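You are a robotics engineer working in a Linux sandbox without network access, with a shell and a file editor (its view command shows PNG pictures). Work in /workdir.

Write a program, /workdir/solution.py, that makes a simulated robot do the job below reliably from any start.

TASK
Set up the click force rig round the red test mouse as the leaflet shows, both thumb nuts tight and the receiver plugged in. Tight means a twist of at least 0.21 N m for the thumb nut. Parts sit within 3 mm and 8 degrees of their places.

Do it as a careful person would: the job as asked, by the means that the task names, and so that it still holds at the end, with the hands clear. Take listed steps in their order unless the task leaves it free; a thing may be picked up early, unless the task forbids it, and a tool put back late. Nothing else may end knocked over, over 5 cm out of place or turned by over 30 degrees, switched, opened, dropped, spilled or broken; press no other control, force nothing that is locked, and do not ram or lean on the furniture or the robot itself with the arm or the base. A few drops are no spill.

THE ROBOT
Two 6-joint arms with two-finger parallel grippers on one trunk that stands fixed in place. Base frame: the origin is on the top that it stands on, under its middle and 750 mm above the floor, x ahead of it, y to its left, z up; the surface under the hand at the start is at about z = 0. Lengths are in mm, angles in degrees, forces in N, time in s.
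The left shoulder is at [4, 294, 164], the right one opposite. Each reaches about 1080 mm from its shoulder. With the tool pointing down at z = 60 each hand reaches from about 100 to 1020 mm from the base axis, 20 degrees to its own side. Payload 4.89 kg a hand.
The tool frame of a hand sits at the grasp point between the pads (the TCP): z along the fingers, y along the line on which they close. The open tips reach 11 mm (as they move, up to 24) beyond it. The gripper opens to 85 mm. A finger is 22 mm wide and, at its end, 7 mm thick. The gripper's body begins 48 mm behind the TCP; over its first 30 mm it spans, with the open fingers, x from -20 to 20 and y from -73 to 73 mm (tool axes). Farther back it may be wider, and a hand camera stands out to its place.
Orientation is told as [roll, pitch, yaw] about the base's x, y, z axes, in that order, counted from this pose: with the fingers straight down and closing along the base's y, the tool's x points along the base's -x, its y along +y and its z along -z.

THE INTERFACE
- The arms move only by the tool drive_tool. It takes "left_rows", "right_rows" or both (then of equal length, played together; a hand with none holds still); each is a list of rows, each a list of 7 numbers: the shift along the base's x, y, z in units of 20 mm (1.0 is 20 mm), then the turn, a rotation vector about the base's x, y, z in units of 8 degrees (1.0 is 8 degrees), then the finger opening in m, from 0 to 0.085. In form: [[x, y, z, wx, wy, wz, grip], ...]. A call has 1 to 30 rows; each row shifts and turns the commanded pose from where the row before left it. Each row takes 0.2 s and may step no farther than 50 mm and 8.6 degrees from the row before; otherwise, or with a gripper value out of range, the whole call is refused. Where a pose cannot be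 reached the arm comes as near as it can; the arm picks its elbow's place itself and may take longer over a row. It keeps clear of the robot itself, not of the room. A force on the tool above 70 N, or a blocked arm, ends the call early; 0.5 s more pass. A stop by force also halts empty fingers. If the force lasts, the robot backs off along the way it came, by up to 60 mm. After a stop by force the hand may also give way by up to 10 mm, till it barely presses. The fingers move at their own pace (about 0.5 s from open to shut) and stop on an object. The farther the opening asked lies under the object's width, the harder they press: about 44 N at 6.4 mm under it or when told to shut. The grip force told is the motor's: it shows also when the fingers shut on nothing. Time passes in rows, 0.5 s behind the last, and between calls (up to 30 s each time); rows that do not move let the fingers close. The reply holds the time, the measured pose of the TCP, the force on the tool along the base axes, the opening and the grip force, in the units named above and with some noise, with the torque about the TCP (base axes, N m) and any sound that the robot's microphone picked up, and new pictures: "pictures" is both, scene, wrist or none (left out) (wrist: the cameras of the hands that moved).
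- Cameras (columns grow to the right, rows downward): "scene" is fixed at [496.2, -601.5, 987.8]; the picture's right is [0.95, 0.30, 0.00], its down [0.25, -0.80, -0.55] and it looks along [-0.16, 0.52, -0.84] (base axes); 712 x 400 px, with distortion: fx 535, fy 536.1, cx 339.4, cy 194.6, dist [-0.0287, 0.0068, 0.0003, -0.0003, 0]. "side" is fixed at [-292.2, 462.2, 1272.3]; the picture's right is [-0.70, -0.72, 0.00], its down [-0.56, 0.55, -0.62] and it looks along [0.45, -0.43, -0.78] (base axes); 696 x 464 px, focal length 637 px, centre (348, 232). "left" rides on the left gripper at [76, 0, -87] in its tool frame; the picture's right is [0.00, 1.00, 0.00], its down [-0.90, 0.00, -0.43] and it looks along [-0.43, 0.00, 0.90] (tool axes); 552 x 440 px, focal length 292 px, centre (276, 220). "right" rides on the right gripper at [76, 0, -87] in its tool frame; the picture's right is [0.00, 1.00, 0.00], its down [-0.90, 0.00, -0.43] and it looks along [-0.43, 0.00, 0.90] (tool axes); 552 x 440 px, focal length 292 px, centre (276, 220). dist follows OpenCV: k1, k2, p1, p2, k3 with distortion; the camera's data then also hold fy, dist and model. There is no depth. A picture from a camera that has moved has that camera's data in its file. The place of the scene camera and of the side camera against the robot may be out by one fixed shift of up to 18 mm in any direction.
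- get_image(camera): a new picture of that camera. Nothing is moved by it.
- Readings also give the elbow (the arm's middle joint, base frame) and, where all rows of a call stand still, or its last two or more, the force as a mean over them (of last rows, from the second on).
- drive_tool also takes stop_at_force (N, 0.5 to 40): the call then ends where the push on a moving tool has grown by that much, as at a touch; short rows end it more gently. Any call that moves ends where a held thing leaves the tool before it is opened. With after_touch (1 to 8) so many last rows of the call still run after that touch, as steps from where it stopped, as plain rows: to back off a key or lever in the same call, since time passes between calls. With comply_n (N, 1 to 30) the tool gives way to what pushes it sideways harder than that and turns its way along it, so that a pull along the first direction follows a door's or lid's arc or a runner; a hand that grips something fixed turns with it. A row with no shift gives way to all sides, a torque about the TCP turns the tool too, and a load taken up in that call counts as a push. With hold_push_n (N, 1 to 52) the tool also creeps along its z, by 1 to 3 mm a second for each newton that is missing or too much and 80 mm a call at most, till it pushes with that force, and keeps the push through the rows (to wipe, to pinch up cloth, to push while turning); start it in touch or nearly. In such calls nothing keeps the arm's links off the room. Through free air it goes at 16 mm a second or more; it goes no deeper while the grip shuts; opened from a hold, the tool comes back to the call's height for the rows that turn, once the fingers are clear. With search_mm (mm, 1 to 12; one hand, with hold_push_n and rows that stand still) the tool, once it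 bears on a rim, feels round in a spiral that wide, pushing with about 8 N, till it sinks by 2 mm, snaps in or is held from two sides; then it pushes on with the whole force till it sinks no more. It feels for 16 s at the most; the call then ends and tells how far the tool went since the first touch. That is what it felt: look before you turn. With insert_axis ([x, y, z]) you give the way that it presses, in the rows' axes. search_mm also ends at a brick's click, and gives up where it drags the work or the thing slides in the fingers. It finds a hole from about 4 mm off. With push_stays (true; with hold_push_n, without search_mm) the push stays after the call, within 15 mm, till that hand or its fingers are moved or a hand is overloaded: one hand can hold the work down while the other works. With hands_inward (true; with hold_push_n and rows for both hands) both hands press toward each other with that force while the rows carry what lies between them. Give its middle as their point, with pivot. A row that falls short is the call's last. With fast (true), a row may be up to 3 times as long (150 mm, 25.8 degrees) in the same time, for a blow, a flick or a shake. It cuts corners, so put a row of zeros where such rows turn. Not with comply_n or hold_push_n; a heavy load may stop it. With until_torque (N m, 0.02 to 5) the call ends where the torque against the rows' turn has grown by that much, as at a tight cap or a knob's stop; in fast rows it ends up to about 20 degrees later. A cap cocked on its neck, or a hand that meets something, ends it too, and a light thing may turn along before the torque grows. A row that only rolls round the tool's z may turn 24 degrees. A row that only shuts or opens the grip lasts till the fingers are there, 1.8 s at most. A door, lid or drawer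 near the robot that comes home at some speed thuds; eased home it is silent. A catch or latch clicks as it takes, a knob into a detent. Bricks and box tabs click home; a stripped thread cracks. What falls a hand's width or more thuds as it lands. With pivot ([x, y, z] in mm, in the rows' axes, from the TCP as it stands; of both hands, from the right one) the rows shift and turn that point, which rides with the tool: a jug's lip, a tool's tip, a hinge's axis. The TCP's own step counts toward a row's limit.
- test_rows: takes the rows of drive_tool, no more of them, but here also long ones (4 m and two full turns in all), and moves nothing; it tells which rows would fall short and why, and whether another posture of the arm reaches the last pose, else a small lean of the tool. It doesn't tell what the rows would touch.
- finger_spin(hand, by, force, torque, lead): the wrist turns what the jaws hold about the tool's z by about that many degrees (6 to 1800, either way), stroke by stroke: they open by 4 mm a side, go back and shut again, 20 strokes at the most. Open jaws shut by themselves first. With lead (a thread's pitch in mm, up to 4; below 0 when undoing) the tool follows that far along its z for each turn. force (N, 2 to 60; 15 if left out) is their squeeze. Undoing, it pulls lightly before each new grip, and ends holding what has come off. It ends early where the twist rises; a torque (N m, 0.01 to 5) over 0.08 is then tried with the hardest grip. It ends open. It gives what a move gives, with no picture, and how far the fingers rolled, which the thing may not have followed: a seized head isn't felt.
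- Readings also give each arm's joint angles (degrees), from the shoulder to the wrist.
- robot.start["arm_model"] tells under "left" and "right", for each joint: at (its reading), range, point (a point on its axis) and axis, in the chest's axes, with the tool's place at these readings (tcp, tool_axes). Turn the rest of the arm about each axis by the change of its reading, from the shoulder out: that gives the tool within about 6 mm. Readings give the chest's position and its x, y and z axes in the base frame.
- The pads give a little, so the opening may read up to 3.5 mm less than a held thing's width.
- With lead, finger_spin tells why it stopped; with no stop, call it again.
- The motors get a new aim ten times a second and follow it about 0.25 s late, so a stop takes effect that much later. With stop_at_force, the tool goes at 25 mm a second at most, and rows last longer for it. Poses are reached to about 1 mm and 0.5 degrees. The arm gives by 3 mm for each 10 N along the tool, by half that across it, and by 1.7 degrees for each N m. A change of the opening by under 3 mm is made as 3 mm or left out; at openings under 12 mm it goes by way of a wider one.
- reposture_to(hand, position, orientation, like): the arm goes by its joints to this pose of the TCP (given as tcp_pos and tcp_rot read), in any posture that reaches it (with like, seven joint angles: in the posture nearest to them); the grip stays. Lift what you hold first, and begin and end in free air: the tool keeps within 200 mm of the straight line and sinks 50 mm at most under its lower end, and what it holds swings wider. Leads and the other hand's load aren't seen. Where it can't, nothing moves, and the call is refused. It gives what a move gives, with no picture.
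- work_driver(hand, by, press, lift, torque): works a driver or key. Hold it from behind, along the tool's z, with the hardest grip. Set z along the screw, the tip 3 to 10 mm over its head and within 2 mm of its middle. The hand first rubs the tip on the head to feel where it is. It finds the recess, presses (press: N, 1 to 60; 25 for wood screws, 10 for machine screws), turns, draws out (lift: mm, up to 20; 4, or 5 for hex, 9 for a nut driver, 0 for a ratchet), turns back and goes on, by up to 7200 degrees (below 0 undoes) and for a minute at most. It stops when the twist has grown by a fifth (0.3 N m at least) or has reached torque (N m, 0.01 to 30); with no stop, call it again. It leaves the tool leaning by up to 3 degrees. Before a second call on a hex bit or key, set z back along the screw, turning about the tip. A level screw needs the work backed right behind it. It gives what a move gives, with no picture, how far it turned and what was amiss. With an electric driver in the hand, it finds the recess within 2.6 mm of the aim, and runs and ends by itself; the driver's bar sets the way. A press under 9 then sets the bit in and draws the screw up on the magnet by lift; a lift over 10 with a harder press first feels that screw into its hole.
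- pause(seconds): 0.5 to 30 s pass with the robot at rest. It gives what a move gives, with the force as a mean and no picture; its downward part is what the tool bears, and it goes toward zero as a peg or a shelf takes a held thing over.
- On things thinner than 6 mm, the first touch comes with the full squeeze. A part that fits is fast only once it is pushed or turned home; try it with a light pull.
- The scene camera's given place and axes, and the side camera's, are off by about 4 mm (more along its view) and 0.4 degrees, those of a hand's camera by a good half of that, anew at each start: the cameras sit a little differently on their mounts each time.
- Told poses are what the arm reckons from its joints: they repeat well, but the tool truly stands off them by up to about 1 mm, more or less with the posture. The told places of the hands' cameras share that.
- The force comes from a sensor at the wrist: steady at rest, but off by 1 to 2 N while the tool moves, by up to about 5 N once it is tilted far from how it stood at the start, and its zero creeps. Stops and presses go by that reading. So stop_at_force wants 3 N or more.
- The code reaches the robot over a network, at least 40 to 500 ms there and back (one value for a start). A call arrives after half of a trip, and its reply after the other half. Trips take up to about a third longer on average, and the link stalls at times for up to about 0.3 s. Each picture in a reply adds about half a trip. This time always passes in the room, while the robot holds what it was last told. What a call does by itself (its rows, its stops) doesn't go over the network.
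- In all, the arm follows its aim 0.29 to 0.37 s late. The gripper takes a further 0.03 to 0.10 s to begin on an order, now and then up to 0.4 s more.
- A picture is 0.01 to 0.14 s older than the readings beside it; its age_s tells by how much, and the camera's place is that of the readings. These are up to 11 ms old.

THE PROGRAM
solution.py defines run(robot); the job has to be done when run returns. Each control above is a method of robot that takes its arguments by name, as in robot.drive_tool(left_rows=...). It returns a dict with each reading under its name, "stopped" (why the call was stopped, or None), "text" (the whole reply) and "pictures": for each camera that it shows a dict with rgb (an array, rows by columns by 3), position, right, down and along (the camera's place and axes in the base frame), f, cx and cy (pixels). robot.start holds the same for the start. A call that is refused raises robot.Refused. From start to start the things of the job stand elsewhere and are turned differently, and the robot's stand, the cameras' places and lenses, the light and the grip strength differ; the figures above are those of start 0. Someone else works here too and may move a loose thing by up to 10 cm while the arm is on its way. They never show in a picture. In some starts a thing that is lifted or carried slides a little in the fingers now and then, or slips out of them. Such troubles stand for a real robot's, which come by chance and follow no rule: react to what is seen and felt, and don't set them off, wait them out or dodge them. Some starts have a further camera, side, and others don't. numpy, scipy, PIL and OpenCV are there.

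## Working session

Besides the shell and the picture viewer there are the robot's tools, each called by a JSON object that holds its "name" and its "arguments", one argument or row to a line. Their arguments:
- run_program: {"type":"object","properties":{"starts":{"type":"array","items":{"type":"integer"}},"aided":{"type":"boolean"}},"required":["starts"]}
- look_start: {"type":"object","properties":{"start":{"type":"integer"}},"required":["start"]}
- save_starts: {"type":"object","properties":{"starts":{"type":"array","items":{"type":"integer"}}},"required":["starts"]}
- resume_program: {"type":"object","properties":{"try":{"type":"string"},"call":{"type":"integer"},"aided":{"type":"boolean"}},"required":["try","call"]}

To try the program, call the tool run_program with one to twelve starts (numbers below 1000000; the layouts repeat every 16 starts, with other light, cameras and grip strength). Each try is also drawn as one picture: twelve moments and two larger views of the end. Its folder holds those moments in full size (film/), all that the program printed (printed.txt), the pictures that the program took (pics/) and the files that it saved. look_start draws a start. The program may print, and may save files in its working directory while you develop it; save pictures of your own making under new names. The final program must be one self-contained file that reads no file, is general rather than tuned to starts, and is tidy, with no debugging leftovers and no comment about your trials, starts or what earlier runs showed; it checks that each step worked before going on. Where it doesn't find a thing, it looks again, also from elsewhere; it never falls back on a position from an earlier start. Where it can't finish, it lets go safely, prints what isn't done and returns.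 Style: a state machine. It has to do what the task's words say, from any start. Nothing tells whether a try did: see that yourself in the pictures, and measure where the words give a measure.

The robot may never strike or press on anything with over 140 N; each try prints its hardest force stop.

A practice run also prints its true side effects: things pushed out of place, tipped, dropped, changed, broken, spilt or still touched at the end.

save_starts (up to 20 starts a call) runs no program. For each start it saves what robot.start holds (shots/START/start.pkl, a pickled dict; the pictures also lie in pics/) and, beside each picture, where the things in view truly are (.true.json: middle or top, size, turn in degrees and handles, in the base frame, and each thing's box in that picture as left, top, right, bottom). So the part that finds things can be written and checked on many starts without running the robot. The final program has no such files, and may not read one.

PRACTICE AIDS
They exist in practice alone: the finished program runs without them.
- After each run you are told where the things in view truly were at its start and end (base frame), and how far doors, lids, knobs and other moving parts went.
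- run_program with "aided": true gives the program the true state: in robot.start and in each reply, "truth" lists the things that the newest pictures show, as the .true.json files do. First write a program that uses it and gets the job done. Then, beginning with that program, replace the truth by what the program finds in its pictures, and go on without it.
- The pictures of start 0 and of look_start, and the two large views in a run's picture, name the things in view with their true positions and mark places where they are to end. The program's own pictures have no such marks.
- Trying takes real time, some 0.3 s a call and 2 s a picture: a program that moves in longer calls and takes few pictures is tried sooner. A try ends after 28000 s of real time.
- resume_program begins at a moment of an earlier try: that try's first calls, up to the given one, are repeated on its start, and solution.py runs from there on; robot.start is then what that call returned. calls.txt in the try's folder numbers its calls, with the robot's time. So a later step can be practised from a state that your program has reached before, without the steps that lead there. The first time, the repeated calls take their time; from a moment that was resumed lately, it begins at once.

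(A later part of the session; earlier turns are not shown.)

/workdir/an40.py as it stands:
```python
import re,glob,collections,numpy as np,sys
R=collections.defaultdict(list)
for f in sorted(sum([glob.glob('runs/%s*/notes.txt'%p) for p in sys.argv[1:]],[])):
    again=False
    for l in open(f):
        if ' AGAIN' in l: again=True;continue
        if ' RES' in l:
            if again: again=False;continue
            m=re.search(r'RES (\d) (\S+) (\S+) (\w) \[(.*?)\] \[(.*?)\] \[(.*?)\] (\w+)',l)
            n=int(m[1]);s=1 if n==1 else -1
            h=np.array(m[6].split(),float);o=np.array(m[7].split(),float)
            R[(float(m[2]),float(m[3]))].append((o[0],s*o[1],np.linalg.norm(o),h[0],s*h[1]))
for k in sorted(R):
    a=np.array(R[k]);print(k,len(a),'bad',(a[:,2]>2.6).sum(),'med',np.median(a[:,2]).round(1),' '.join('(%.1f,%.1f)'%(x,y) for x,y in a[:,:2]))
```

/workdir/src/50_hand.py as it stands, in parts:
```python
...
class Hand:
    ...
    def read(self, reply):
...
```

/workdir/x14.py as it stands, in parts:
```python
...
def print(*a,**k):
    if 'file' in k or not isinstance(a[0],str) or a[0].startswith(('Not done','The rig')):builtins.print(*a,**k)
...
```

{"name": "run_program", "arguments": {
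  "starts": [1616,1618,1620,1623,1624,1625,1626,1627],
  "aided": true
}}

```text
start 1616: the program ran to its end; ended at 3407 s after 1613 calls; force stops 0; side effects: none; picture: runs/041_start1616/film.png
truly, at the start (base frame, mm): locating pin middle [357.0, 187.0, 14.0], turned -51.0 degrees; locating pin middle [359.0, 269.0, 14.0], turned 97.0 degrees; locating pin middle [357.0, 119.0, 14.0], turned -136.0 degrees; locating pin middle [231.0, -179.0, 14.0], turned -77.0 degrees; red test mouse middle [416.0, 35.0, 16.0], turned -90.0 degrees; guide bridge middle [409.0, -414.0, 6.0], turned -148.0 degrees; spacer middle [108.0, 45.0, 20.0], turned 165.0 degrees; guide bush middle [342.0, 316.0, 10.0], turned -45.0 degrees; plunger middle [135.0, -60.0, 8.0], turned 147.0 degrees; ring weight middle [170.0, -155.0, 9.0], turned 152.0 degrees; spacer middle [202.0, 45.0, 20.0], turned 65.0 degrees; guide bush middle [233.0, -100.0, 10.0], turned -131.0 degrees; plunger middle [360.0, -282.0, 8.0], turned 119.0 degrees; ring weight middle [283.0, -317.0, 9.0], turned -82.0 degrees; red receiver middle [260.0, -238.0, 26.0], turned -89.0 degrees; thumb nut middle [244.0, -46.0, 8.0], turned 11.0 degrees
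truly, at the end (base frame, mm): locating pin middle [402.0, -157.0, 19.0], turned -96.0 degrees; locating pin middle [312.0, -102.0, 19.0], turned 94.0 degrees; locating pin middle [402.0, -104.0, 19.0], turned -151.0 degrees; locating pin middle [313.0, -158.0, 19.0], turned -77.0 degrees; red test mouse middle [356.0, -130.0, 30.0], turned -90.0 degrees; guide bridge middle [384.0, -130.0, 60.0], turned -90.0 degrees; spacer middle [385.0, -52.0, 34.0], turned 164.0 degrees; plunger middle [387.0, -145.0, 74.0], turned 146.0 degrees; ring weight middle [387.0, -144.0, 93.0], turned -22.0 degrees; spacer middle [385.0, -208.0, 34.0], turned 63.0 degrees; guide bush middle [386.0, -145.0, 65.0], turned -157.0 degrees; plunger middle [383.0, -113.0, 73.0], turned 38.0 degrees; ring weight middle [381.0, -113.0, 92.0], turned 157.0 degrees; red receiver middle [322.0, -208.0, 38.0], turned -90.0 degrees; thumb nut middle [385.0, -208.0, 73.0], turned -24.0 degrees; thumb nut middle [385.0, -52.0, 73.0], turned -127.0 degrees
The rig is set up.
1613 calls real 3232 cpu 302

start 1618: the program ran to its end; ended at 3169 s after 1653 calls; force stops 0; side effects: none; picture: runs/041_start1618/film.png
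truly, at the start (base frame, mm): locating pin middle [49.0, 215.0, 14.0], turned -43.0 degrees; locating pin middle [398.0, 358.0, 14.0], turned -57.0 degrees; locating pin middle [98.0, 129.0, 14.0], turned -65.0 degrees; locating pin middle [323.0, 255.0, 14.0], turned 157.0 degrees; red test mouse middle [412.0, 187.0, 16.0], turned 2.0 degrees; guide bridge middle [506.0, -399.0, 6.0], turned 67.0 degrees; spacer middle [427.0, -1.0, 20.0], turned -135.0 degrees; guide bush middle [218.0, 107.0, 10.0], turned 19.0 degrees; plunger middle [157.0, 62.0, 8.0], turned -164.0 degrees; ring weight middle [320.0, -201.0, 9.0], turned 108.0 degrees; spacer middle [307.0, 93.0, 20.0], turned -117.0 degrees; guide bush middle [235.0, 361.0, 10.0], turned -173.0 degrees; plunger middle [523.0, 277.0, 8.0], turned -66.0 degrees; ring weight middle [145.0, -9.0, 9.0], turned 11.0 degrees; red receiver middle [193.0, -165.0, 26.0], turned -74.0 degrees; thumb nut middle [184.0, -339.0, 8.0], turned -76.0 degrees
truly, at the end (base frame, mm): locating pin middle [262.0, -2.0, 19.0], turned -44.0 degrees; locating pin middle [352.0, -4.0, 19.0], turned -72.0 degrees; locating pin middle [262.0, -58.0, 19.0], turned -65.0 degrees; locating pin middle [352.0, -57.0, 19.0], turned 111.0 degrees; red test mouse middle [306.0, -30.0, 30.0], turned -89.0 degrees; guide bridge middle [335.0, -31.0, 60.0], turned 90.0 degrees; spacer middle [335.0, -108.0, 34.0], turned -134.0 degrees; guide bush middle [335.0, -46.0, 65.0], turned 23.0 degrees; plunger middle [332.0, -16.0, 74.0], turned 113.0 degrees; ring weight middle [336.0, -46.0, 93.0], turned 53.0 degrees; spacer middle [335.0, 48.0, 34.0], turned -119.0 degrees; guide bush middle [334.0, -16.0, 66.0], turned -158.0 degrees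; plunger middle [336.0, -46.0, 74.0], turned -177.0 degrees; ring weight middle [330.0, -17.0, 92.0], turned -66.0 degrees; red receiver middle [272.0, -108.0, 38.0], turned -90.0 degrees; thumb nut middle [335.0, -108.0, 73.0], turned -99.0 degrees
The rig is set up.
1653 calls real 3062 cpu 314

start 1620: the program ran to its end; ended at 2618 s after 1401 calls; force stops 0; side effects: none; picture: runs/041_start1620/film.png
truly, at the start (base frame, mm): locating pin middle [152.0, -21.0, 14.0], turned 67.0 degrees; locating pin middle [480.0, 52.0, 14.0], turned -12.0 degrees; locating pin middle [381.0, 160.0, 14.0], turned 86.0 degrees; locating pin middle [472.0, -115.0, 14.0], turned -132.0 degrees; red test mouse middle [564.0, 242.0, 16.0], turned 88.0 degrees; guide bridge middle [472.0, -268.0, 6.0], turned 91.0 degrees; spacer middle [147.0, 275.0, 20.0], turned 139.0 degrees; guide bush middle [169.0, 66.0, 10.0], turned -162.0 degrees; plunger middle [437.0, 122.0, 8.0], turned -80.0 degrees; ring weight middle [575.0, -382.0, 9.0], turned -80.0 degrees; spacer middle [402.0, 200.0, 20.0], turned 118.0 degrees; guide bush middle [207.0, -85.0, 10.0], turned 180.0 degrees; plunger middle [337.0, 326.0, 8.0], turned 100.0 degrees; ring weight middle [357.0, -402.0, 9.0], turned 141.0 degrees; red receiver middle [340.0, -246.0, 26.0], turned -65.0 degrees; thumb nut middle [202.0, -139.0, 8.0], turned 77.0 degrees
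truly, at the end (base frame, mm): locating pin middle [401.0, -106.0, 19.0], turned 67.0 degrees; locating pin middle [402.0, -54.0, 19.0], turned -24.0 degrees; locating pin middle [312.0, -52.0, 19.0], turned 75.0 degrees; locating pin middle [312.0, -108.0, 19.0], turned -165.0 degrees; red test mouse middle [356.0, -80.0, 30.0], turned -90.0 degrees; guide bridge middle [384.0, -80.0, 60.0], turned 90.0 degrees; guide bush middle [385.0, -64.0, 65.0], turned -157.0 degrees; plunger middle [386.0, -64.0, 74.0], turned 117.0 degrees; ring weight middle [385.0, -96.0, 93.0], turned -67.0 degrees; spacer middle [385.0, -158.0, 34.0], turned 113.0 degrees; guide bush middle [385.0, -95.0, 65.0], turned -157.0 degrees; plunger middle [385.0, -96.0, 74.0], turned 147.0 degrees; ring weight middle [386.0, -64.0, 92.0], turned -126.0 degrees; red receiver middle [322.0, -158.0, 38.0], turned -90.0 degrees; thumb nut middle [385.0, -2.0, 73.0], turned 52.0 degrees; thumb nut middle [385.0, -158.0, 73.0], turned -162.0 degrees
The rig is set up.
1401 calls real 2693 cpu 239

start 1623: the program ran to its end; ended at 2829 s after 1477 calls; force stops 0; side effects: none; picture: runs/041_start1623/film.png
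truly, at the start (base frame, mm): locating pin middle [191.0, 141.0, 14.0], turned -21.0 degrees; locating pin middle [218.0, 60.0, 14.0], turned 124.0 degrees; locating pin middle [479.0, -84.0, 14.0], turned -115.0 degrees; locating pin middle [101.0, 147.0, 14.0], turned -4.0 degrees; red test mouse middle [227.0, 344.0, 16.0], turned -120.0 degrees; guide bridge middle [566.0, -427.0, 6.0], turned 90.0 degrees; spacer middle [405.0, 107.0, 20.0], turned -14.0 degrees; guide bush middle [310.0, 44.0, 10.0], turned 53.0 degrees; plunger middle [392.0, 54.0, 8.0], turned -77.0 degrees; ring weight middle [254.0, -278.0, 9.0], turned -72.0 degrees; spacer middle [479.0, 106.0, 20.0], turned 84.0 degrees; guide bush middle [225.0, 10.0, 10.0], turned -126.0 degrees; plunger middle [120.0, 10.0, 8.0], turned 77.0 degrees; ring weight middle [422.0, -272.0, 9.0], turned -136.0 degrees; red receiver middle [244.0, -126.0, 26.0], turned -120.0 degrees; thumb nut middle [106.0, -275.0, 8.0], turned 65.0 degrees
truly, at the end (base frame, mm): locating pin middle [312.0, -52.0, 19.0], turned -23.0 degrees; locating pin middle [312.0, -108.0, 19.0], turned 139.0 degrees; locating pin middle [402.0, -53.0, 19.0], turned -130.0 degrees; locating pin middle [401.0, -106.0, 19.0], turned -49.0 degrees; red test mouse middle [355.0, -80.0, 30.0], turned -90.0 degrees; guide bridge middle [384.0, -80.0, 60.0], turned 90.0 degrees; spacer middle [385.0, -2.0, 34.0], turned -14.0 degrees; guide bush middle [385.0, -95.0, 65.0], turned 112.0 degrees; plunger middle [386.0, -96.0, 74.0], turned 158.0 degrees; ring weight middle [387.0, -95.0, 93.0], turned 35.0 degrees; spacer middle [385.0, -158.0, 34.0], turned 97.0 degrees; guide bush middle [385.0, -64.0, 65.0], turned -112.0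 degrees; plunger middle [385.0, -64.0, 74.0], turned 98.0 degrees; ring weight middle [386.0, -63.0, 92.0], turned -112.0 degrees; red receiver middle [322.0, -158.0, 38.0], turned -90.0 degrees; thumb nut middle [385.0, -158.0, 73.0], turned 42.0 degrees
The rig is set up.
1477 calls real 2878 cpu 249

start 1624: the program ran to its end; ended at 2960 s after 1502 calls; force stops 0; side effects: none; picture: runs/041_start1624/film.png
truly, at the start (base frame, mm): locating pin middle [173.0, 186.0, 14.0], turned 22.0 degrees; locating pin middle [371.0, 408.0, 14.0], turned 55.0 degrees; locating pin middle [388.0, 262.0, 14.0], turned 6.0 degrees; locating pin middle [216.0, 384.0, 14.0], turned -83.0 degrees; red test mouse middle [506.0, 401.0, 16.0], turned 98.0 degrees; guide bridge middle [518.0, -213.0, 6.0], turned 143.0 degrees; spacer middle [438.0, 518.0, 20.0], turned 114.0 degrees; plunger middle [463.0, 249.0, 8.0], turned -66.0 degrees; ring weight middle [269.0, 69.0, 9.0], turned -71.0 degrees; spacer middle [232.0, 152.0, 20.0], turned -14.0 degrees; guide bush middle [225.0, 224.0, 10.0], turned -125.0 degrees; plunger middle [452.0, 124.0, 8.0], turned 2.0 degrees; ring weight middle [347.0, -69.0, 9.0], turned -16.0 degrees; red receiver middle [251.0, -93.0, 26.0], turned -91.0 degrees; thumb nut middle [128.0, -253.0, 8.0], turned -82.0 degrees; thumb nut middle [169.0, 126.0, 8.0], turned 50.0 degrees
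truly, at the end (base frame, mm): locating pin middle [312.0, 92.0, 19.0], turned 22.0 degrees; locating pin middle [401.0, 93.0, 19.0], turned 55.0 degrees; locating pin middle [312.0, 148.0, 19.0], turned 6.0 degrees; locating pin middle [401.0, 146.0, 19.0], turned -82.0 degrees; red test mouse middle [356.0, 119.0, 30.0], turned -90.0 degrees; guide bridge middle [384.0, 120.0, 60.0], turned 90.0 degrees; spacer middle [384.0, 198.0, 34.0], turned 113.0 degrees; plunger middle [386.0, 136.0, 74.0], turned 143.0 degrees; ring weight middle [386.0, 106.0, 93.0], turned 128.0 degrees; spacer middle [385.0, 42.0, 34.0], turned -14.0 degrees; guide bush middle [385.0, 105.0, 65.0], turned -95.0 degrees; plunger middle [386.0, 105.0, 75.0], turned 141.0 degrees; ring weight middle [387.0, 137.0, 92.0], turned 82.0 degrees; red receiver middle [322.0, 42.0, 38.0], turned -90.0 degrees; thumb nut middle [385.0, 42.0, 73.0], turned -105.0 degrees; thumb nut middle [385.0, 198.0, 73.0], turned 26.0 degrees
The rig is set up.
1502 calls real 2922 cpu 247

start 1625: the program ran to its end; ended at 4572 s after 2056 calls; force stops 0; side effects: none; picture: runs/041_start1625/film.png
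truly, at the start (base frame, mm): locating pin middle [86.0, 126.0, 14.0], turned 5.0 degrees; locating pin middle [401.0, 315.0, 14.0], turned -11.0 degrees; locating pin middle [177.0, 95.0, 14.0], turned -54.0 degrees; locating pin middle [343.0, 299.0, 14.0], turned -33.0 degrees; red test mouse middle [363.0, 221.0, 16.0], turned -179.0 degrees; guide bridge middle [269.0, -298.0, 6.0], turned 15.0 degrees; spacer middle [283.0, 156.0, 20.0], turned -167.0 degrees; plunger middle [195.0, 51.0, 8.0], turned -69.0 degrees; ring weight middle [418.0, -3.0, 9.0], turned 86.0 degrees; guide bush middle [13.0, 207.0, 10.0], turned -106.0 degrees; plunger middle [175.0, -46.0, 8.0], turned 77.0 degrees; ring weight middle [416.0, -232.0, 9.0], turned -97.0 degrees; red receiver middle [343.0, -138.0, 26.0], turned -83.0 degrees; thumb nut middle [209.0, -124.0, 8.0], turned -113.0 degrees; thumb nut middle [409.0, -98.0, 8.0], turned -48.0 degrees; leaflet middle [557.0, 14.0, 133.0], turned -88.0 degrees
truly, at the end (base frame, mm): locating pin middle [352.0, -7.0, 19.0], turned -26.0 degrees; locating pin middle [263.0, -8.0, 19.0], turned -54.0 degrees; red test mouse middle [306.0, 21.0, 30.0], turned -89.0 degrees; guide bridge middle [334.0, 20.0, 60.0], turned -90.0 degrees; spacer middle [335.0, -58.0, 34.0], turned -176.0 degrees; plunger middle [331.0, 31.0, 72.0], turned 82.0 degrees; ring weight middle [149.0, -120.0, 9.0], turned 22.0 degrees; guide bush middle [335.0, 5.0, 65.0], turned -158.0 degrees; plunger middle [336.0, 4.0, 74.0], turned 156.0 degrees; ring weight middle [326.0, 26.0, 89.0], turned 175.0 degrees; red receiver middle [272.0, -58.0, 38.0], turned -90.0 degrees; thumb nut middle [335.0, -58.0, 73.0], turned -138.0 degrees; thumb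 nut middle [335.0, 98.0, 73.0], turned -74.0 degrees; white button shell middle [361.0, -585.0, 15.0], turned -85.0 degrees; white battery cover middle [360.0, -495.0, 15.0], turned -85.0 degrees; white mouse base middle [360.0, -675.0, 8.0], turned -94.0 degrees
Not done: plunger 1, plunger 2, weight 1, weight 2
2056 calls real 3824 cpu 600

start 1626: the program ran to its end; ended at 2925 s after 1513 calls; force stops 0; side effects: none; picture: runs/041_start1626/film.png
truly, at the start (base frame, mm): locating pin middle [278.0, 329.0, 14.0], turned 101.0 degrees; locating pin middle [404.0, 111.0, 14.0], turned -102.0 degrees; locating pin middle [335.0, 352.0, 14.0], turned 99.0 degrees; locating pin middle [342.0, 106.0, 14.0], turned -165.0 degrees; red test mouse middle [160.0, -101.0, 16.0], turned 54.0 degrees; guide bridge middle [442.0, -371.0, 6.0], turned -77.0 degrees; spacer middle [444.0, 271.0, 20.0], turned -163.0 degrees; guide bush middle [171.0, 306.0, 10.0], turned 96.0 degrees; plunger middle [110.0, 138.0, 8.0], turned 3.0 degrees; ring weight middle [349.0, -323.0, 9.0], turned -161.0 degrees; spacer middle [206.0, 127.0, 20.0], turned 110.0 degrees; guide bush middle [229.0, -48.0, 10.0], turned -110.0 degrees; plunger middle [181.0, 20.0, 8.0], turned 25.0 degrees; ring weight middle [359.0, -433.0, 9.0], turned -112.0 degrees; red receiver middle [340.0, -250.0, 26.0], turned -68.0 degrees; thumb nut middle [595.0, -291.0, 8.0], turned -13.0 degrees
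truly, at the end (base frame, mm): locating pin middle [402.0, -57.0, 19.0], turned 101.0 degrees; locating pin middle [313.0, -2.0, 19.0], turned -102.0 degrees; locating pin middle [402.0, -3.0, 19.0], turned 84.0 degrees; locating pin middle [312.0, -58.0, 19.0], turned -165.0 degrees; red test mouse middle [356.0, -30.0, 30.0], turned -90.0 degrees; guide bridge middle [384.0, -30.0, 60.0], turned 90.0 degrees; spacer middle [386.0, -108.0, 34.0], turned -156.0 degrees; guide bush middle [385.0, -15.0, 65.0], turned 112.0 degrees; plunger middle [385.0, -14.0, 74.0], turned 70.0 degrees; ring weight middle [386.0, -47.0, 93.0], turned 158.0 degrees; spacer middle [385.0, 48.0, 34.0], turned 111.0 degrees; guide bush middle [385.0, -46.0, 65.0], turned 68.0 degrees; plunger middle [386.0, -46.0, 74.0], turned 163.0 degrees; ring weight middle [385.0, -15.0, 92.0], turned -110.0 degrees; red receiver middle [322.0, -108.0, 37.0], turned -90.0 degrees; thumb nut middle [385.0, -108.0, 73.0], turned -36.0 degrees
The rig is set up.
1513 calls real 2821 cpu 262

start 1627: the program ran to its end; ended at 2865 s after 1610 calls; force stops 0; side effects: none; picture: runs/041_start1627/film.png
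truly, at the start (base frame, mm): locating pin middle [446.0, 403.0, 14.0], turned 94.0 degrees; locating pin middle [403.0, 300.0, 14.0], turned 141.0 degrees; locating pin middle [207.0, -196.0, 14.0], turned 140.0 degrees; locating pin middle [321.0, 198.0, 14.0], turned -47.0 degrees; red test mouse middle [129.0, 12.0, 16.0], turned -129.0 degrees; guide bridge middle [352.0, -187.0, 6.0], turned 174.0 degrees; spacer middle [321.0, 324.0, 20.0], turned 2.0 degrees; guide bush middle [217.0, 411.0, 10.0], turned 107.0 degrees; plunger middle [135.0, -125.0, 8.0], turned 73.0 degrees; ring weight middle [97.0, -69.0, 9.0], turned 174.0 degrees; spacer middle [264.0, 94.0, 20.0], turned -42.0 degrees; guide bush middle [101.0, 171.0, 10.0], turned 118.0 degrees; plunger middle [204.0, -95.0, 8.0], turned 143.0 degrees; ring weight middle [389.0, -319.0, 9.0], turned 67.0 degrees; red receiver middle [289.0, -258.0, 26.0], turned -74.0 degrees; thumb nut middle [355.0, -475.0, 8.0], turned -37.0 degrees
truly, at the end (base frame, mm): locating pin middle [262.0, -2.0, 19.0], turned 94.0 degrees; locating pin middle [351.0, -3.0, 19.0], turned 125.0 degrees; locating pin middle [262.0, -58.0, 19.0], turned 140.0 degrees; locating pin middle [352.0, -57.0, 19.0], turned -92.0 degrees; red test mouse middle [306.0, -29.0, 30.0], turned -89.0 degrees; guide bridge middle [335.0, -30.0, 60.0], turned -90.0 degrees; spacer middle [335.0, 48.0, 34.0], turned 1.0 degrees; guide bush middle [335.0, -45.0, 65.0], turned -157.0 degrees; plunger middle [335.0, -13.0, 74.0], turned 54.0 degrees; ring weight middle [335.0, -47.0, 93.0], turned 55.0 degrees; spacer middle [335.0, -108.0, 34.0], turned -53.0 degrees; guide bush middle [335.0, -14.0, 65.0], turned -68.0 degrees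; plunger middle [335.0, -46.0, 74.0], turned 164.0 degrees; ring weight middle [334.0, -13.0, 93.0], turned -22.0 degrees; red receiver middle [272.0, -108.0, 37.0], turned -89.0 degrees; thumb nut middle [335.0, -108.0, 73.0], turned -72.0 degrees
The rig is set up.
1610 calls real 2895 cpu 292
```

```bash
cd /workdir; python an40.py 040 041; grep -H TROUBLE runs/041*/notes.txt | cut -c10-170
```

```text
(0.4, 15.0) 3 bad 2 med 3.2 (1.4,1.1) (2.4,2.1) (1.1,3.5)
(0.4, 35.0) 2 bad 0 med 1.2 (0.6,-0.1) (0.9,1.2)
(0.4, 56.0) 17 bad 8 med 2.5 (1.3,1.5) (1.1,2.5) (0.6,0.1) (-0.2,1.3) (1.5,2.3) (1.4,1.1) (0.6,1.0) (1.2,2.1) (0.2,0.6) (1.7,2.8) (1.5,2.7) (1.0,2.3) (1.9,2.7) (0.9,2.5) (0.1,3.1) (-0.5,1.1) (1.3,2.4)
(0.7, 15.0) 15 bad 3 med 1.7 (1.2,1.2) (1.6,1.6) (0.8,0.3) (0.7,1.4) (1.2,2.1) (1.5,1.7) (1.4,-0.5) (1.2,-0.3) (1.3,0.4) (-1.2,2.9) (-1.3,-7.2) (0.6,0.8) (1.2,0.9) (-3.1,3.0) (1.5,0.8)
(0.7, 35.0) 9 bad 3 med 2.1 (1.5,1.4) (-1.0,2.3) (-1.0,-5.1) (0.8,0.9) (-1.0,3.0) (-0.1,1.4) (2.2,-3.0) (0.5,1.4) (0.4,0.1)
(0.7, 56.0) 10 bad 2 med 1.9 (1.2,1.8) (0.5,0.9) (0.6,1.5) (0.6,1.8) (0.7,3.0) (1.5,1.3) (1.3,-4.2) (0.8,0.7) (-0.9,2.1) (0.8,1.1)
(0.9, 38.0) 19 bad 4 med 2.0 (-0.7,0.7) (2.2,-0.2) (0.1,2.9) (0.8,1.8) (-5.3,0.6) (0.4,1.1) (-0.1,1.3) (-1.0,1.1) (-0.3,1.7) (0.7,-2.8) (1.4,2.2) (0.8,-0.1) (-0.2,0.2) (1.4,1.5) (0.7,2.1) (-0.9,0.8) (1.6,0.6) (2.0,0.6) (1.3,1.2)
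(0.9, 56.0) 8 bad 2 med 2.4 (1.6,-0.1) (1.6,-4.0) (-0.1,0.5) (1.9,1.4) (0.1,2.5) (2.8,1.2) (0.6,1.3) (1.7,1.6)
(1.0, 15.0) 9 bad 2 med 2.0 (0.9,0.5) (-1.8,1.6) (-4.1,1.9) (1.0,1.2) (2.0,-0.7) (1.1,0.7) (0.5,0.7) (0.9,1.8) (1.1,2.5)
(1.0, 35.0) 8 bad 0 med 1.6 (0.2,1.2) (0.1,0.5) (1.0,2.3) (0.2,1.3) (-0.2,0.9) (-1.0,2.1) (1.0,2.3) (0.9,1.6)
(1.0, 56.0) 7 bad 0 med 1.7 (-0.8,1.5) (-1.1,1.2) (0.4,2.3) (1.0,1.1) (0.6,0.7) (0.9,1.1) (1.0,1.4)
(1.1, 38.0) 13 bad 3 med 2.2 (1.8,1.2) (1.5,1.3) (1.5,1.8) (-0.7,2.2) (0.4,0.3) (-0.6,2.1) (1.5,2.2) (1.4,0.6) (0.1,1.3) (0.2,-4.7) (0.6,0.7) (-0.5,-5.7) (1.4,0.7)
(1.1, 56.0) 11 bad 2 med 1.7 (0.7,1.4) (-5.0,-0.0) (0.6,1.4) (-0.4,1.7) (-0.1,0.8) (0.4,2.1) (1.1,1.4) (-0.2,0.4) (0.1,0.9) (1.0,2.3) (-1.2,3.0)
(1.35, 38.0) 15 bad 9 med 2.8 (-2.8,0.2) (-4.7,0.2) (-5.5,0.4) (-4.0,2.9) (-4.6,0.3) (-0.1,0.0) (0.4,1.8) (1.6,0.9) (-4.0,-0.1) (1.3,-0.4) (-4.5,1.7) (-0.3,1.6) (-5.6,-0.8) (0.3,1.5) (-0.1,2.3)
(1.35, 56.0) 14 bad 5 med 2.3 (0.3,0.4) (0.8,2.2) (-2.5,-8.4) (-1.2,-7.0) (0.6,2.2) (-1.5,3.1) (0.7,1.2) (1.7,1.6) (-0.6,2.1) (-7.3,-6.5) (-0.6,1.6) (-0.2,-5.1) (-0.1,0.7) (-0.1,1.0)
start1616/notes.txt:182 TROUBLE the part has slid in the fingers
start1616/notes.txt:189 TROUBLE the part has slid in the fingers
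start1616/notes.txt:192 TROUBLE the left arm stopped on its way: stopped in row 1 (left hand): the held thing left the tool
start1616/notes.txt:323 TROUBLE the part does not come up: stopped in row 4 (right hand): the held thing left the tool
start1616/notes.txt:582 TROUBLE the part does not come up: stopped in row 6 (left hand): the held thing left the tool
start1616/notes.txt:685 TROUBLE the left arm stopped on its way: stopped in row 2 (left hand): the held thing left the tool
start1616/notes.txt:1127 TROUBLE the part has slid in the fingers
start1616/notes.txt:1363 TROUBLE the part has slid in the fingers
start1616/notes.txt:1454 TROUBLE the left arm stopped on its way: out of reach
start1616/notes.txt:1523 TROUBLE the part does not come up: stopped in row 10 (left hand): the held thing left the tool
start1616/notes.txt:1544 TROUBLE the part has slid in the fingers
start1618/notes.txt:1173 TROUBLE the left arm stopped on its way: stopped in row 4 (left hand): the held thing left the tool
start1618/notes.txt:1243 TROUBLE the plunger 1 does not show in its place
start1618/notes.txt:1250 TROUBLE the plunger 1 does not show in its place
start1618/notes.txt:1387 TROUBLE the part does not come up: stopped in row 5 (right hand): the held thing left the tool
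start1623/notes.txt:999 TROUBLE the right arm stopped on its way: stopped in row 6 (right hand): the held thing left the tool
start1625/notes.txt:250 TROUBLE the part does not come up: stopped in row 4 (left hand): the held thing left the tool
start1625/notes.txt:522 TROUBLE the right arm stopped on its way: stopped in row 8 (right hand): the held thing left the tool
start1625/notes.txt:830 TROUBLE the plunger 1 does not show in its place
start1625/notes.txt:837 TROUBLE the plunger 1 does not show in its place
start1625/notes.txt:1056 TROUBLE the left arm stopped on its way: stopped in row 8 (left hand): the held thing left the tool
start1625/notes.txt:1402 TROUBLE the part does not come up: stopped in row 7 (right hand): the held thing left the tool
start1625/notes.txt:1495 TROUBLE the fingers met something on their way down
start1625/notes.txt:1880 TROUBLE the fingers did not close on the part
start1626/notes.txt:251 TROUBLE the fingers met something on their way down
start1626/notes.txt:1120 TROUBLE the part has slid in the fingers
start1627/notes.txt:227 TROUBLE the right arm stopped on its way: stopped in row 3 (right hand): the held thing left the tool
start1627/notes.txt:461 TROUBLE the part does not go in
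start1627/notes.txt:623 TROUBLE the part does not come up: stopped in row 9 (left hand): the held thing left the tool
start1627/notes.txt:1077 TROUBLE the part has slid in the fingers
start1627/notes.txt:1110 TROUBLE the left arm stopped on its way: stopped in row 4 (left hand): the held thing left the tool
start1627/notes.txt:1120 TROUBLE the part does not come up: stopped in row 10 (left hand): the held thing left the tool
start1627/notes.txt:1215 TROUBLE the left arm stopped on its way: stopped in row 8 (left hand): the held thing left the tool
start1627/notes.txt:1312 TROUBLE the part does not come up: stopped in row 6 (left hand): the held thing left the tool
start1627/notes.txt:1416 TROUBLE something is in the way on the bench
```

```bash
cd /workdir; awk '$1>=1470 && $1<=1600' runs/041_start1625/notes.txt | cut -c1-170 | head -120
```

```text
1473  down [ 0.01 -0.23  0.96] [-0.7 -0.4  1.9]
1473 release
1476 choose
1476 verify
1481  rig [-0.09 -0.09 -0.25] 0.0 0.67 948
1481  on plunger [-2.88 -1.53 -2.07] 17.82 0.66
1486  rig [-0.06  0.17 -0.08] -0.06 0.58 933
1486  on plunger [ 1.09 -0.65  1.09] 3.16 0.08
1491  rig [ 0.03 -0.03 -0.13] 0.02 0.7 960
1491  on plunger [-1.09  1.96 -1.9 ] 18.49 0.43
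1491 adjust
1495 TROUBLE the fingers met something on their way down
1495 recover
1499 choose
1499 verify
1504  rig [-0.02 -0.01 -0.58] 0.01 0.62 1134
1504  on plunger [-5.03 -1.37 -2.71] 14.61 0.19
1509  rig [-0.09  0.19 -0.26] -0.04 0.6 888
1509  on plunger [0.38 0.7  0.02] 6.13 0.05
1514  rig [-0.03  0.06 -0.19] 0.0 0.7 974
1514  on plunger [0.77 2.75 1.11] 15.57 0.29
1514  propped 13
1514 choose
1514 search
1518  propped 0
1526  propped 4
1535  propped 8
1537  propped 4
1539  propped 0
1541  propped 5
1543  propped 12 [ 3.72 29.01 91.72] 99.87 0.4
1545  propped 4
1547  propped 0
1550  propped 0
1552  propped 1
1555  propped 8
1591  propped 1
```

```bash
cd /workdir && awk '$1>=1180 && $1<=1476' runs/041_start1625/notes.txt | grep -v " rig \| held \| seen\| shut\| grip " | cut -c1-150 | head -150
```

```text
1184 carry
1185 align
1189  on plunger [ 0.47 -0.83 -0.73] 1.21 0.76
1189  guide [ 0.85 -2.3  -1.23] [-0.22 -1.31 -1.22] 0.73 106
1189 enter
1194  in False [ 0.34  0.27 -5.77] [-0.3 -0.1  0.3]
1194 lower
1196  down False [-0.2  -0.59 -0.68] [-0.2 -0.1  0.4]
1196 release
1198 verify
1203  on weight [ 0.21 -0.83 -0.09] 1.43 0.73
1208  on weight [ 0.03 -1.69 -0.18] 0.61 0.71
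1208  RES 2 1.1 38.0 l [-0.68 -0.35] [ 0.1 -1.6 -0.8] [ 0.1 -1.3 -0.1] ok 336,35,93/113/2 335,4,92/157/180
1208 choose
1208 inspect
1208  AGAIN
1213  on weight [ 1.38  0.49 -0.06] 2.92 0.56
1218  on weight [1.38 0.27 0.16] 3.44 0.72
1218  RES 1 1.1 38.0 l [-0.65 -0.57] [ 0.1 -1.6 -0.8] [1.4 0.4 0.1] ok 336,35,93/113/2 335,4,92/157/180
1218  TRUE 335,35,65/24/2 335,5,65/-158/0 m 306,21,30/-89/0
1218 choose
1218 verify
1223  on weight [ 1.29  0.4  -0.01] 2.07 0.56
1228  on weight [1.25 0.24 0.46] 2.18 0.76
1228 take_off
1235  pinch right 20.4 [ 0.76 -0.61  1.52]
1237 carry
1238 align
1242 set_down
1247  down [-0.09  0.61 -0.44] [ 1.  -0.3  1. ]
1247 release
1250 choose
1250 verify
1255  on weight [ 0.03 -1.02 -0.28] 0.55 0.75
1260  on weight [-0.06 -1.4  -0.59] 1.01 0.72
1260 take_off
1266  pinch right 20.4 [ 0.87 -0.18  1.11]
1268 carry
1269 align
1273 set_down
1278  down [-0.02 -0.43  0.26] [ 1.  -0.6  1.6]
1278 release
1281 choose
1281 verify
1286  on plunger [ 0.48 -0.12  0.67] 1.54 0.73
1291  on plunger [ 0.93 -0.27  0.56] 1.58 0.74
1291 adjust
1300 lower
1301  down False [-0.67 -0.39 -0.62] [ 0.9 -1.   0.7]
1301 release
1303 verify
1307  on plunger [-0.62  0.44  0.38] 4.87 0.75
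1307 choose
1307 verify
1312  on plunger [ 0.63 -1.79 -0.89] 2.58 0.7
1317  on plunger [ 0.42 -1.59 -1.86] 2.67 0.77
1317 adjust
1325 lower
1326  down False [ 0.21 -0.2   0.48] [ 0.7 -0.4  0.8]
1326 release
1328 verify
1332  on plunger [ 0.54 -0.6  -0.35] 5.14 0.71
1332 choose
1332 true_up
1339  pinch 6.0 [-0.2   0.07 72.83] [ 0.74 -0.83  0.76]
1347  pinch 6.0 [ 0.14 -0.24 72.41] [ 0.42 -0.31  0.99]
1354  pinch 6.0 [ 0.04  0.12 72.92] [ 0.68 -0.52  0.74]
1362  pinch 6.0 [-0.62 -0.04 73.2 ] [ 0.94 -0.64  0.55]
1364 choose
1364 weight 1 approach
1364  plan right [370.63 239.76   9.  ] [370.63 239.76  27.  ] [ 0.  0. 27.] True 0.74 36.0
1366 grasp
1371 carry
1372 align
1376  on plunger [ 0.79  0.26 -0.9 ] 0.15 0.69
1376  guide [ 1.22  0.66 -1.1 ] [ 1.07  0.76 -1.1 ] 0.68 98
1376 enter
1379  in False [-2.   -0.62 -7.2 ] [ 1.1 -0.9  0.1]
1379 lower
1381  down False [ 0.24 -0.5  -0.1 ] [ 0.7 -0.4 -0.1]
1381 release
1383 verify
1388  on weight [-0.3   0.35  0.19] 0.39 0.76
1393  on weight [-0.19  0.14  0.1 ] 0.79 0.7
1393  RES 1 0.9 38.0 r [-0.65 -0.57] [ 0.6 -0.3 -0.1] [-0.2  0.2  0.1] ok 130,101,9/112/0 335,35,93/172/179
1393 choose
1393 weight 2 approach
1393  plan right [130.33 101.81   9.  ] [130.33 101.81  27.  ] [ 0.  0. 27.] True 1.16 36.0
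1395 grasp
1402 recover
1406 choose
1406 weight 2 approach
1406  plan right [126.43  93.69   9.  ] [126.43  93.69  27.  ] [ 0.  0. 27.] True 0.97 36.0
1408 grasp
1413 carry
1414 align
1418  on plunger [ 0.36 -1.35 -0.7 ] 0.4 0.7
1418  guide [ 0.23 -0.8  -0.74] [ 0.68 -0.95 -0.74] 0.71 96
1418 enter
1421  in False [-0.18  0.47 -5.66] [ 0.4 -0.9  0.1]
1421 lower
1423  down False [0.4  0.22 0.65] [ 0.9 -0.6  0. ]
1423 release
1425 verify
1430  on weight [ 1.48 -1.42 -0.68] 3.31 0.6
1435  on weight [ 1.39 -1.63 -0.08] 3.52 0.65
1435  RES 2 0.9 38.0 r [-0.68 -0.35] [ 0.7 -0.8  1. ] [ 1.4 -1.5 -0.4] ok 336,4,92/22/2 328,28,89/173/164
1435 choose
1435 inspect
1435  AGAIN
1440  on weight [-6.7  -7.25 -4.46] 15.26 0.55
1445  on weight [-6.93 -7.16 -3.85] 14.71 0.53
1445  propped 5 [328.24  27.8   88.82] 15.91 0.61
1445  RES 1 0.9 38.0 r [-0.65 -0.57] [ 0.7 -0.8  1. ] [-6.8 -7.2 -4.1] BAD 336,4,92/22/2 328,28,89/173/164
1445  TRUE 333,33,67/24/15 335,5,65/-157/2 m 306,21,30/-89/0
1445 choose
1445 verify
1450  on weight [ 1.22 -1.13  0.09] 2.47 0.69
1455  on weight [ 1.27 -1.62 -0.3 ] 2.48 0.65
1455 take_off
1462  pinch left 20.4 [-0.13  0.06  0.85]
1464 carry
1465 align
1469 set_down
1473  down [ 0.01 -0.23  0.96] [-0.7 -0.4  1.9]
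1473 release
1476 choose
1476 verify
```

```bash
cd /workdir && cat mont.py | head -30; ls runs/041_start1625 ; ls runs/041_start1625/pics | wc -l; ls runs/041_start1625/pics | tail -3; grep -n "get_image" runs/041_start1625/calls.txt | awk -F: '{print NR": "$2}' | awk '$2>=1420 && $2<=1515' | cut -c1-60 | head -40
```

```text
import sys,cv2,numpy as np
def mont(files,out,cols=2,scale=1):
    ims=[cv2.imread(f) if isinstance(f,str) else f for f in files]
    ims=[cv2.resize(i,None,fx=scale,fy=scale,interpolation=cv2.INTER_CUBIC) if scale!=1 else i for i in ims]
    h=max(i.shape[0] for i in ims);w=max(i.shape[1] for i in ims)
    rows=(len(ims)+cols-1)//cols
    M=np.zeros((rows*h,cols*w,3),np.uint8)
    for k,i in enumerate(ims):
        M[k//cols*h:k//cols*h+i.shape[0],k%cols*w:k%cols*w+i.shape[1]]=i
    cv2.imwrite(out,M)
if __name__=='__main__':
    mont(sys.argv[4:],sys.argv[1],int(sys.argv[2]),float(sys.argv[3]))
calls.txt
film
film.png
grips.pkl
log.pkl
notes.txt
pics
printed.txt
scene.pkl
snap.pkl
solution.py
1030
988_right.png
996_right.json
996_right.png
353: 1428 2744.9 s get_image
354: 1430 2746.3 s get_image
355: 1433 2752.6 s get_image
356: 1435 2754.1 s get_image
357: 1438 2760.1 s get_image
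358: 1440 2761.5 s get_image
359: 1443 2768.6 s get_image
360: 1445 2770.0 s get_image
361: 1448 2784.0 s get_image
362: 1450 2785.4 s get_image
363: 1453 2791.8 s get_image
364: 1455 2793.2 s get_image
365: 1458 2803.8 s get_image
366: 1467 2821.2 s get_image
367: 1469 2822.6 s get_image
368: 1476 2835.8 s get_image
369: 1479 2840.9 s get_image
370: 1481 2842.3 s get_image
371: 1484 2847.8 s get_image
372: 1486 2849.2 s get_image
373: 1489 2856.3 s get_image
374: 1491 2857.8 s get_image
375: 1499 2874.7 s get_image
376: 1502 2879.2 s get_image
377: 1504 2880.6 s get_image
378: 1507 2886.1 s get_image
379: 1509 2887.5 s get_image
380: 1512 2894.0 s get_image
381: 1514 2895.4 s get_image
```

```bash
cd /workdir && cat > an41.py <<'E'
import re,glob,numpy as np,sys
rows=[]
for f in sorted(sum([glob.glob('runs/%s*/notes.txt'%p) for p in sys.argv[1:]],[])):
    L=open(f).read().split('\n')
    for i,l in enumerate(L):
        if ' AGAIN' in l:
            res=lambda l:np.array(re.findall(r'\[(.*?)\]',l)[2].split(),float)
            prev=[x for x in L[:i] if ' RES' in x]
            w1=[x for x in prev if 'RES 1' in x][-1];w2=[x for x in prev if 'RES 2' in x][-1]
            nx=[x for x in L[i:i+12] if ' RES' in x]
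            if not nx: print(f,i,'none');continue
            on=[np.array(re.findall(r'\[(.*?)\]',x)[0].split(),float) for x in L[i:i+60] if ' on weight' in x]
            a,b,c=res(w1),res(nx[0]),res(w2)
            d=(on[2]+on[3])/2 if len(on)>=4 else b*np.nan
            e=(on[4]+on[5])/2 if len(on)>=6 else b*np.nan
            rows.append(np.r_[a[:2],b[:2],d[:2],c[0],-c[1],e[0],-e[1]])
r=np.array(rows);np.set_printoptions(precision=1,suppress=True,linewidth=150)
ok=np.hypot(r[:,0],r[:,1])<2.7
print(len(r),ok.sum())
print('w1 first->again',np.median((r[:,2:4]-r[:,:2])[ok],0).round(2))
print(r[ok&(np.hypot(*(r[:,2:4]-r[:,:2]).T)>.7)][:,:6])
ok=np.hypot(r[:,2],r[:,3])<2.7
d=(r[:,4:6]-r[:,2:4])[ok];print('again->third',np.nanmedian(d,0).round(2).tolist(),np.nanstd(d,0).round(2).tolist());print(r[ok&(np.hypot(*(r[:,4:6]-r[:,2:4]).T)>.5)][:,:6])
ok=np.hypot(r[:,6],r[:,7])<2.7
d=(r[:,8:]-r[:,6:8])[ok];print('w2',np.nanmedian(d,0).round(2).tolist());print(r[ok&(np.hypot(*(r[:,8:]-r[:,6:8]).T)>.9)][:,6:])
E
python an41.py 040 041
```

```text
79 62
w1 first->again [-0.1 -0.2]
[[-0.1  0.  -5.6 -4.1 -5.6 -4.2]
 [-0.1  0.5 -5.  -1.5  nan  nan]
 [ 0.4  1.8 -1.6  2.4 -1.5  2.6]
 [ 1.7  1.6  2.4  0.7  2.4  0.7]
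 [ 1.3 -0.4  1.1 -1.5  1.1 -1.4]
 [-0.2  0.2 -6.8 -7.2  1.2 -1.4]
 [-0.9  0.8 -4.2 -0.6 -4.2 -0.5]]
again->third [0.0, 0.06] [0.08, 0.12]
[]
w2 [-0.16, -0.22]
[[-0.8  1.5  0.7  0.5]
 [-1.8  1.6 -5.3 -0.6]
 [ 1.4  1.1  2.1  0.1]
 [ 0.3  0.4 -0.6 -5.8]
 [ 0.8  2.2  2.3 -0.1]
 [-0.2  0.4 -3.6 -3.2]]
```

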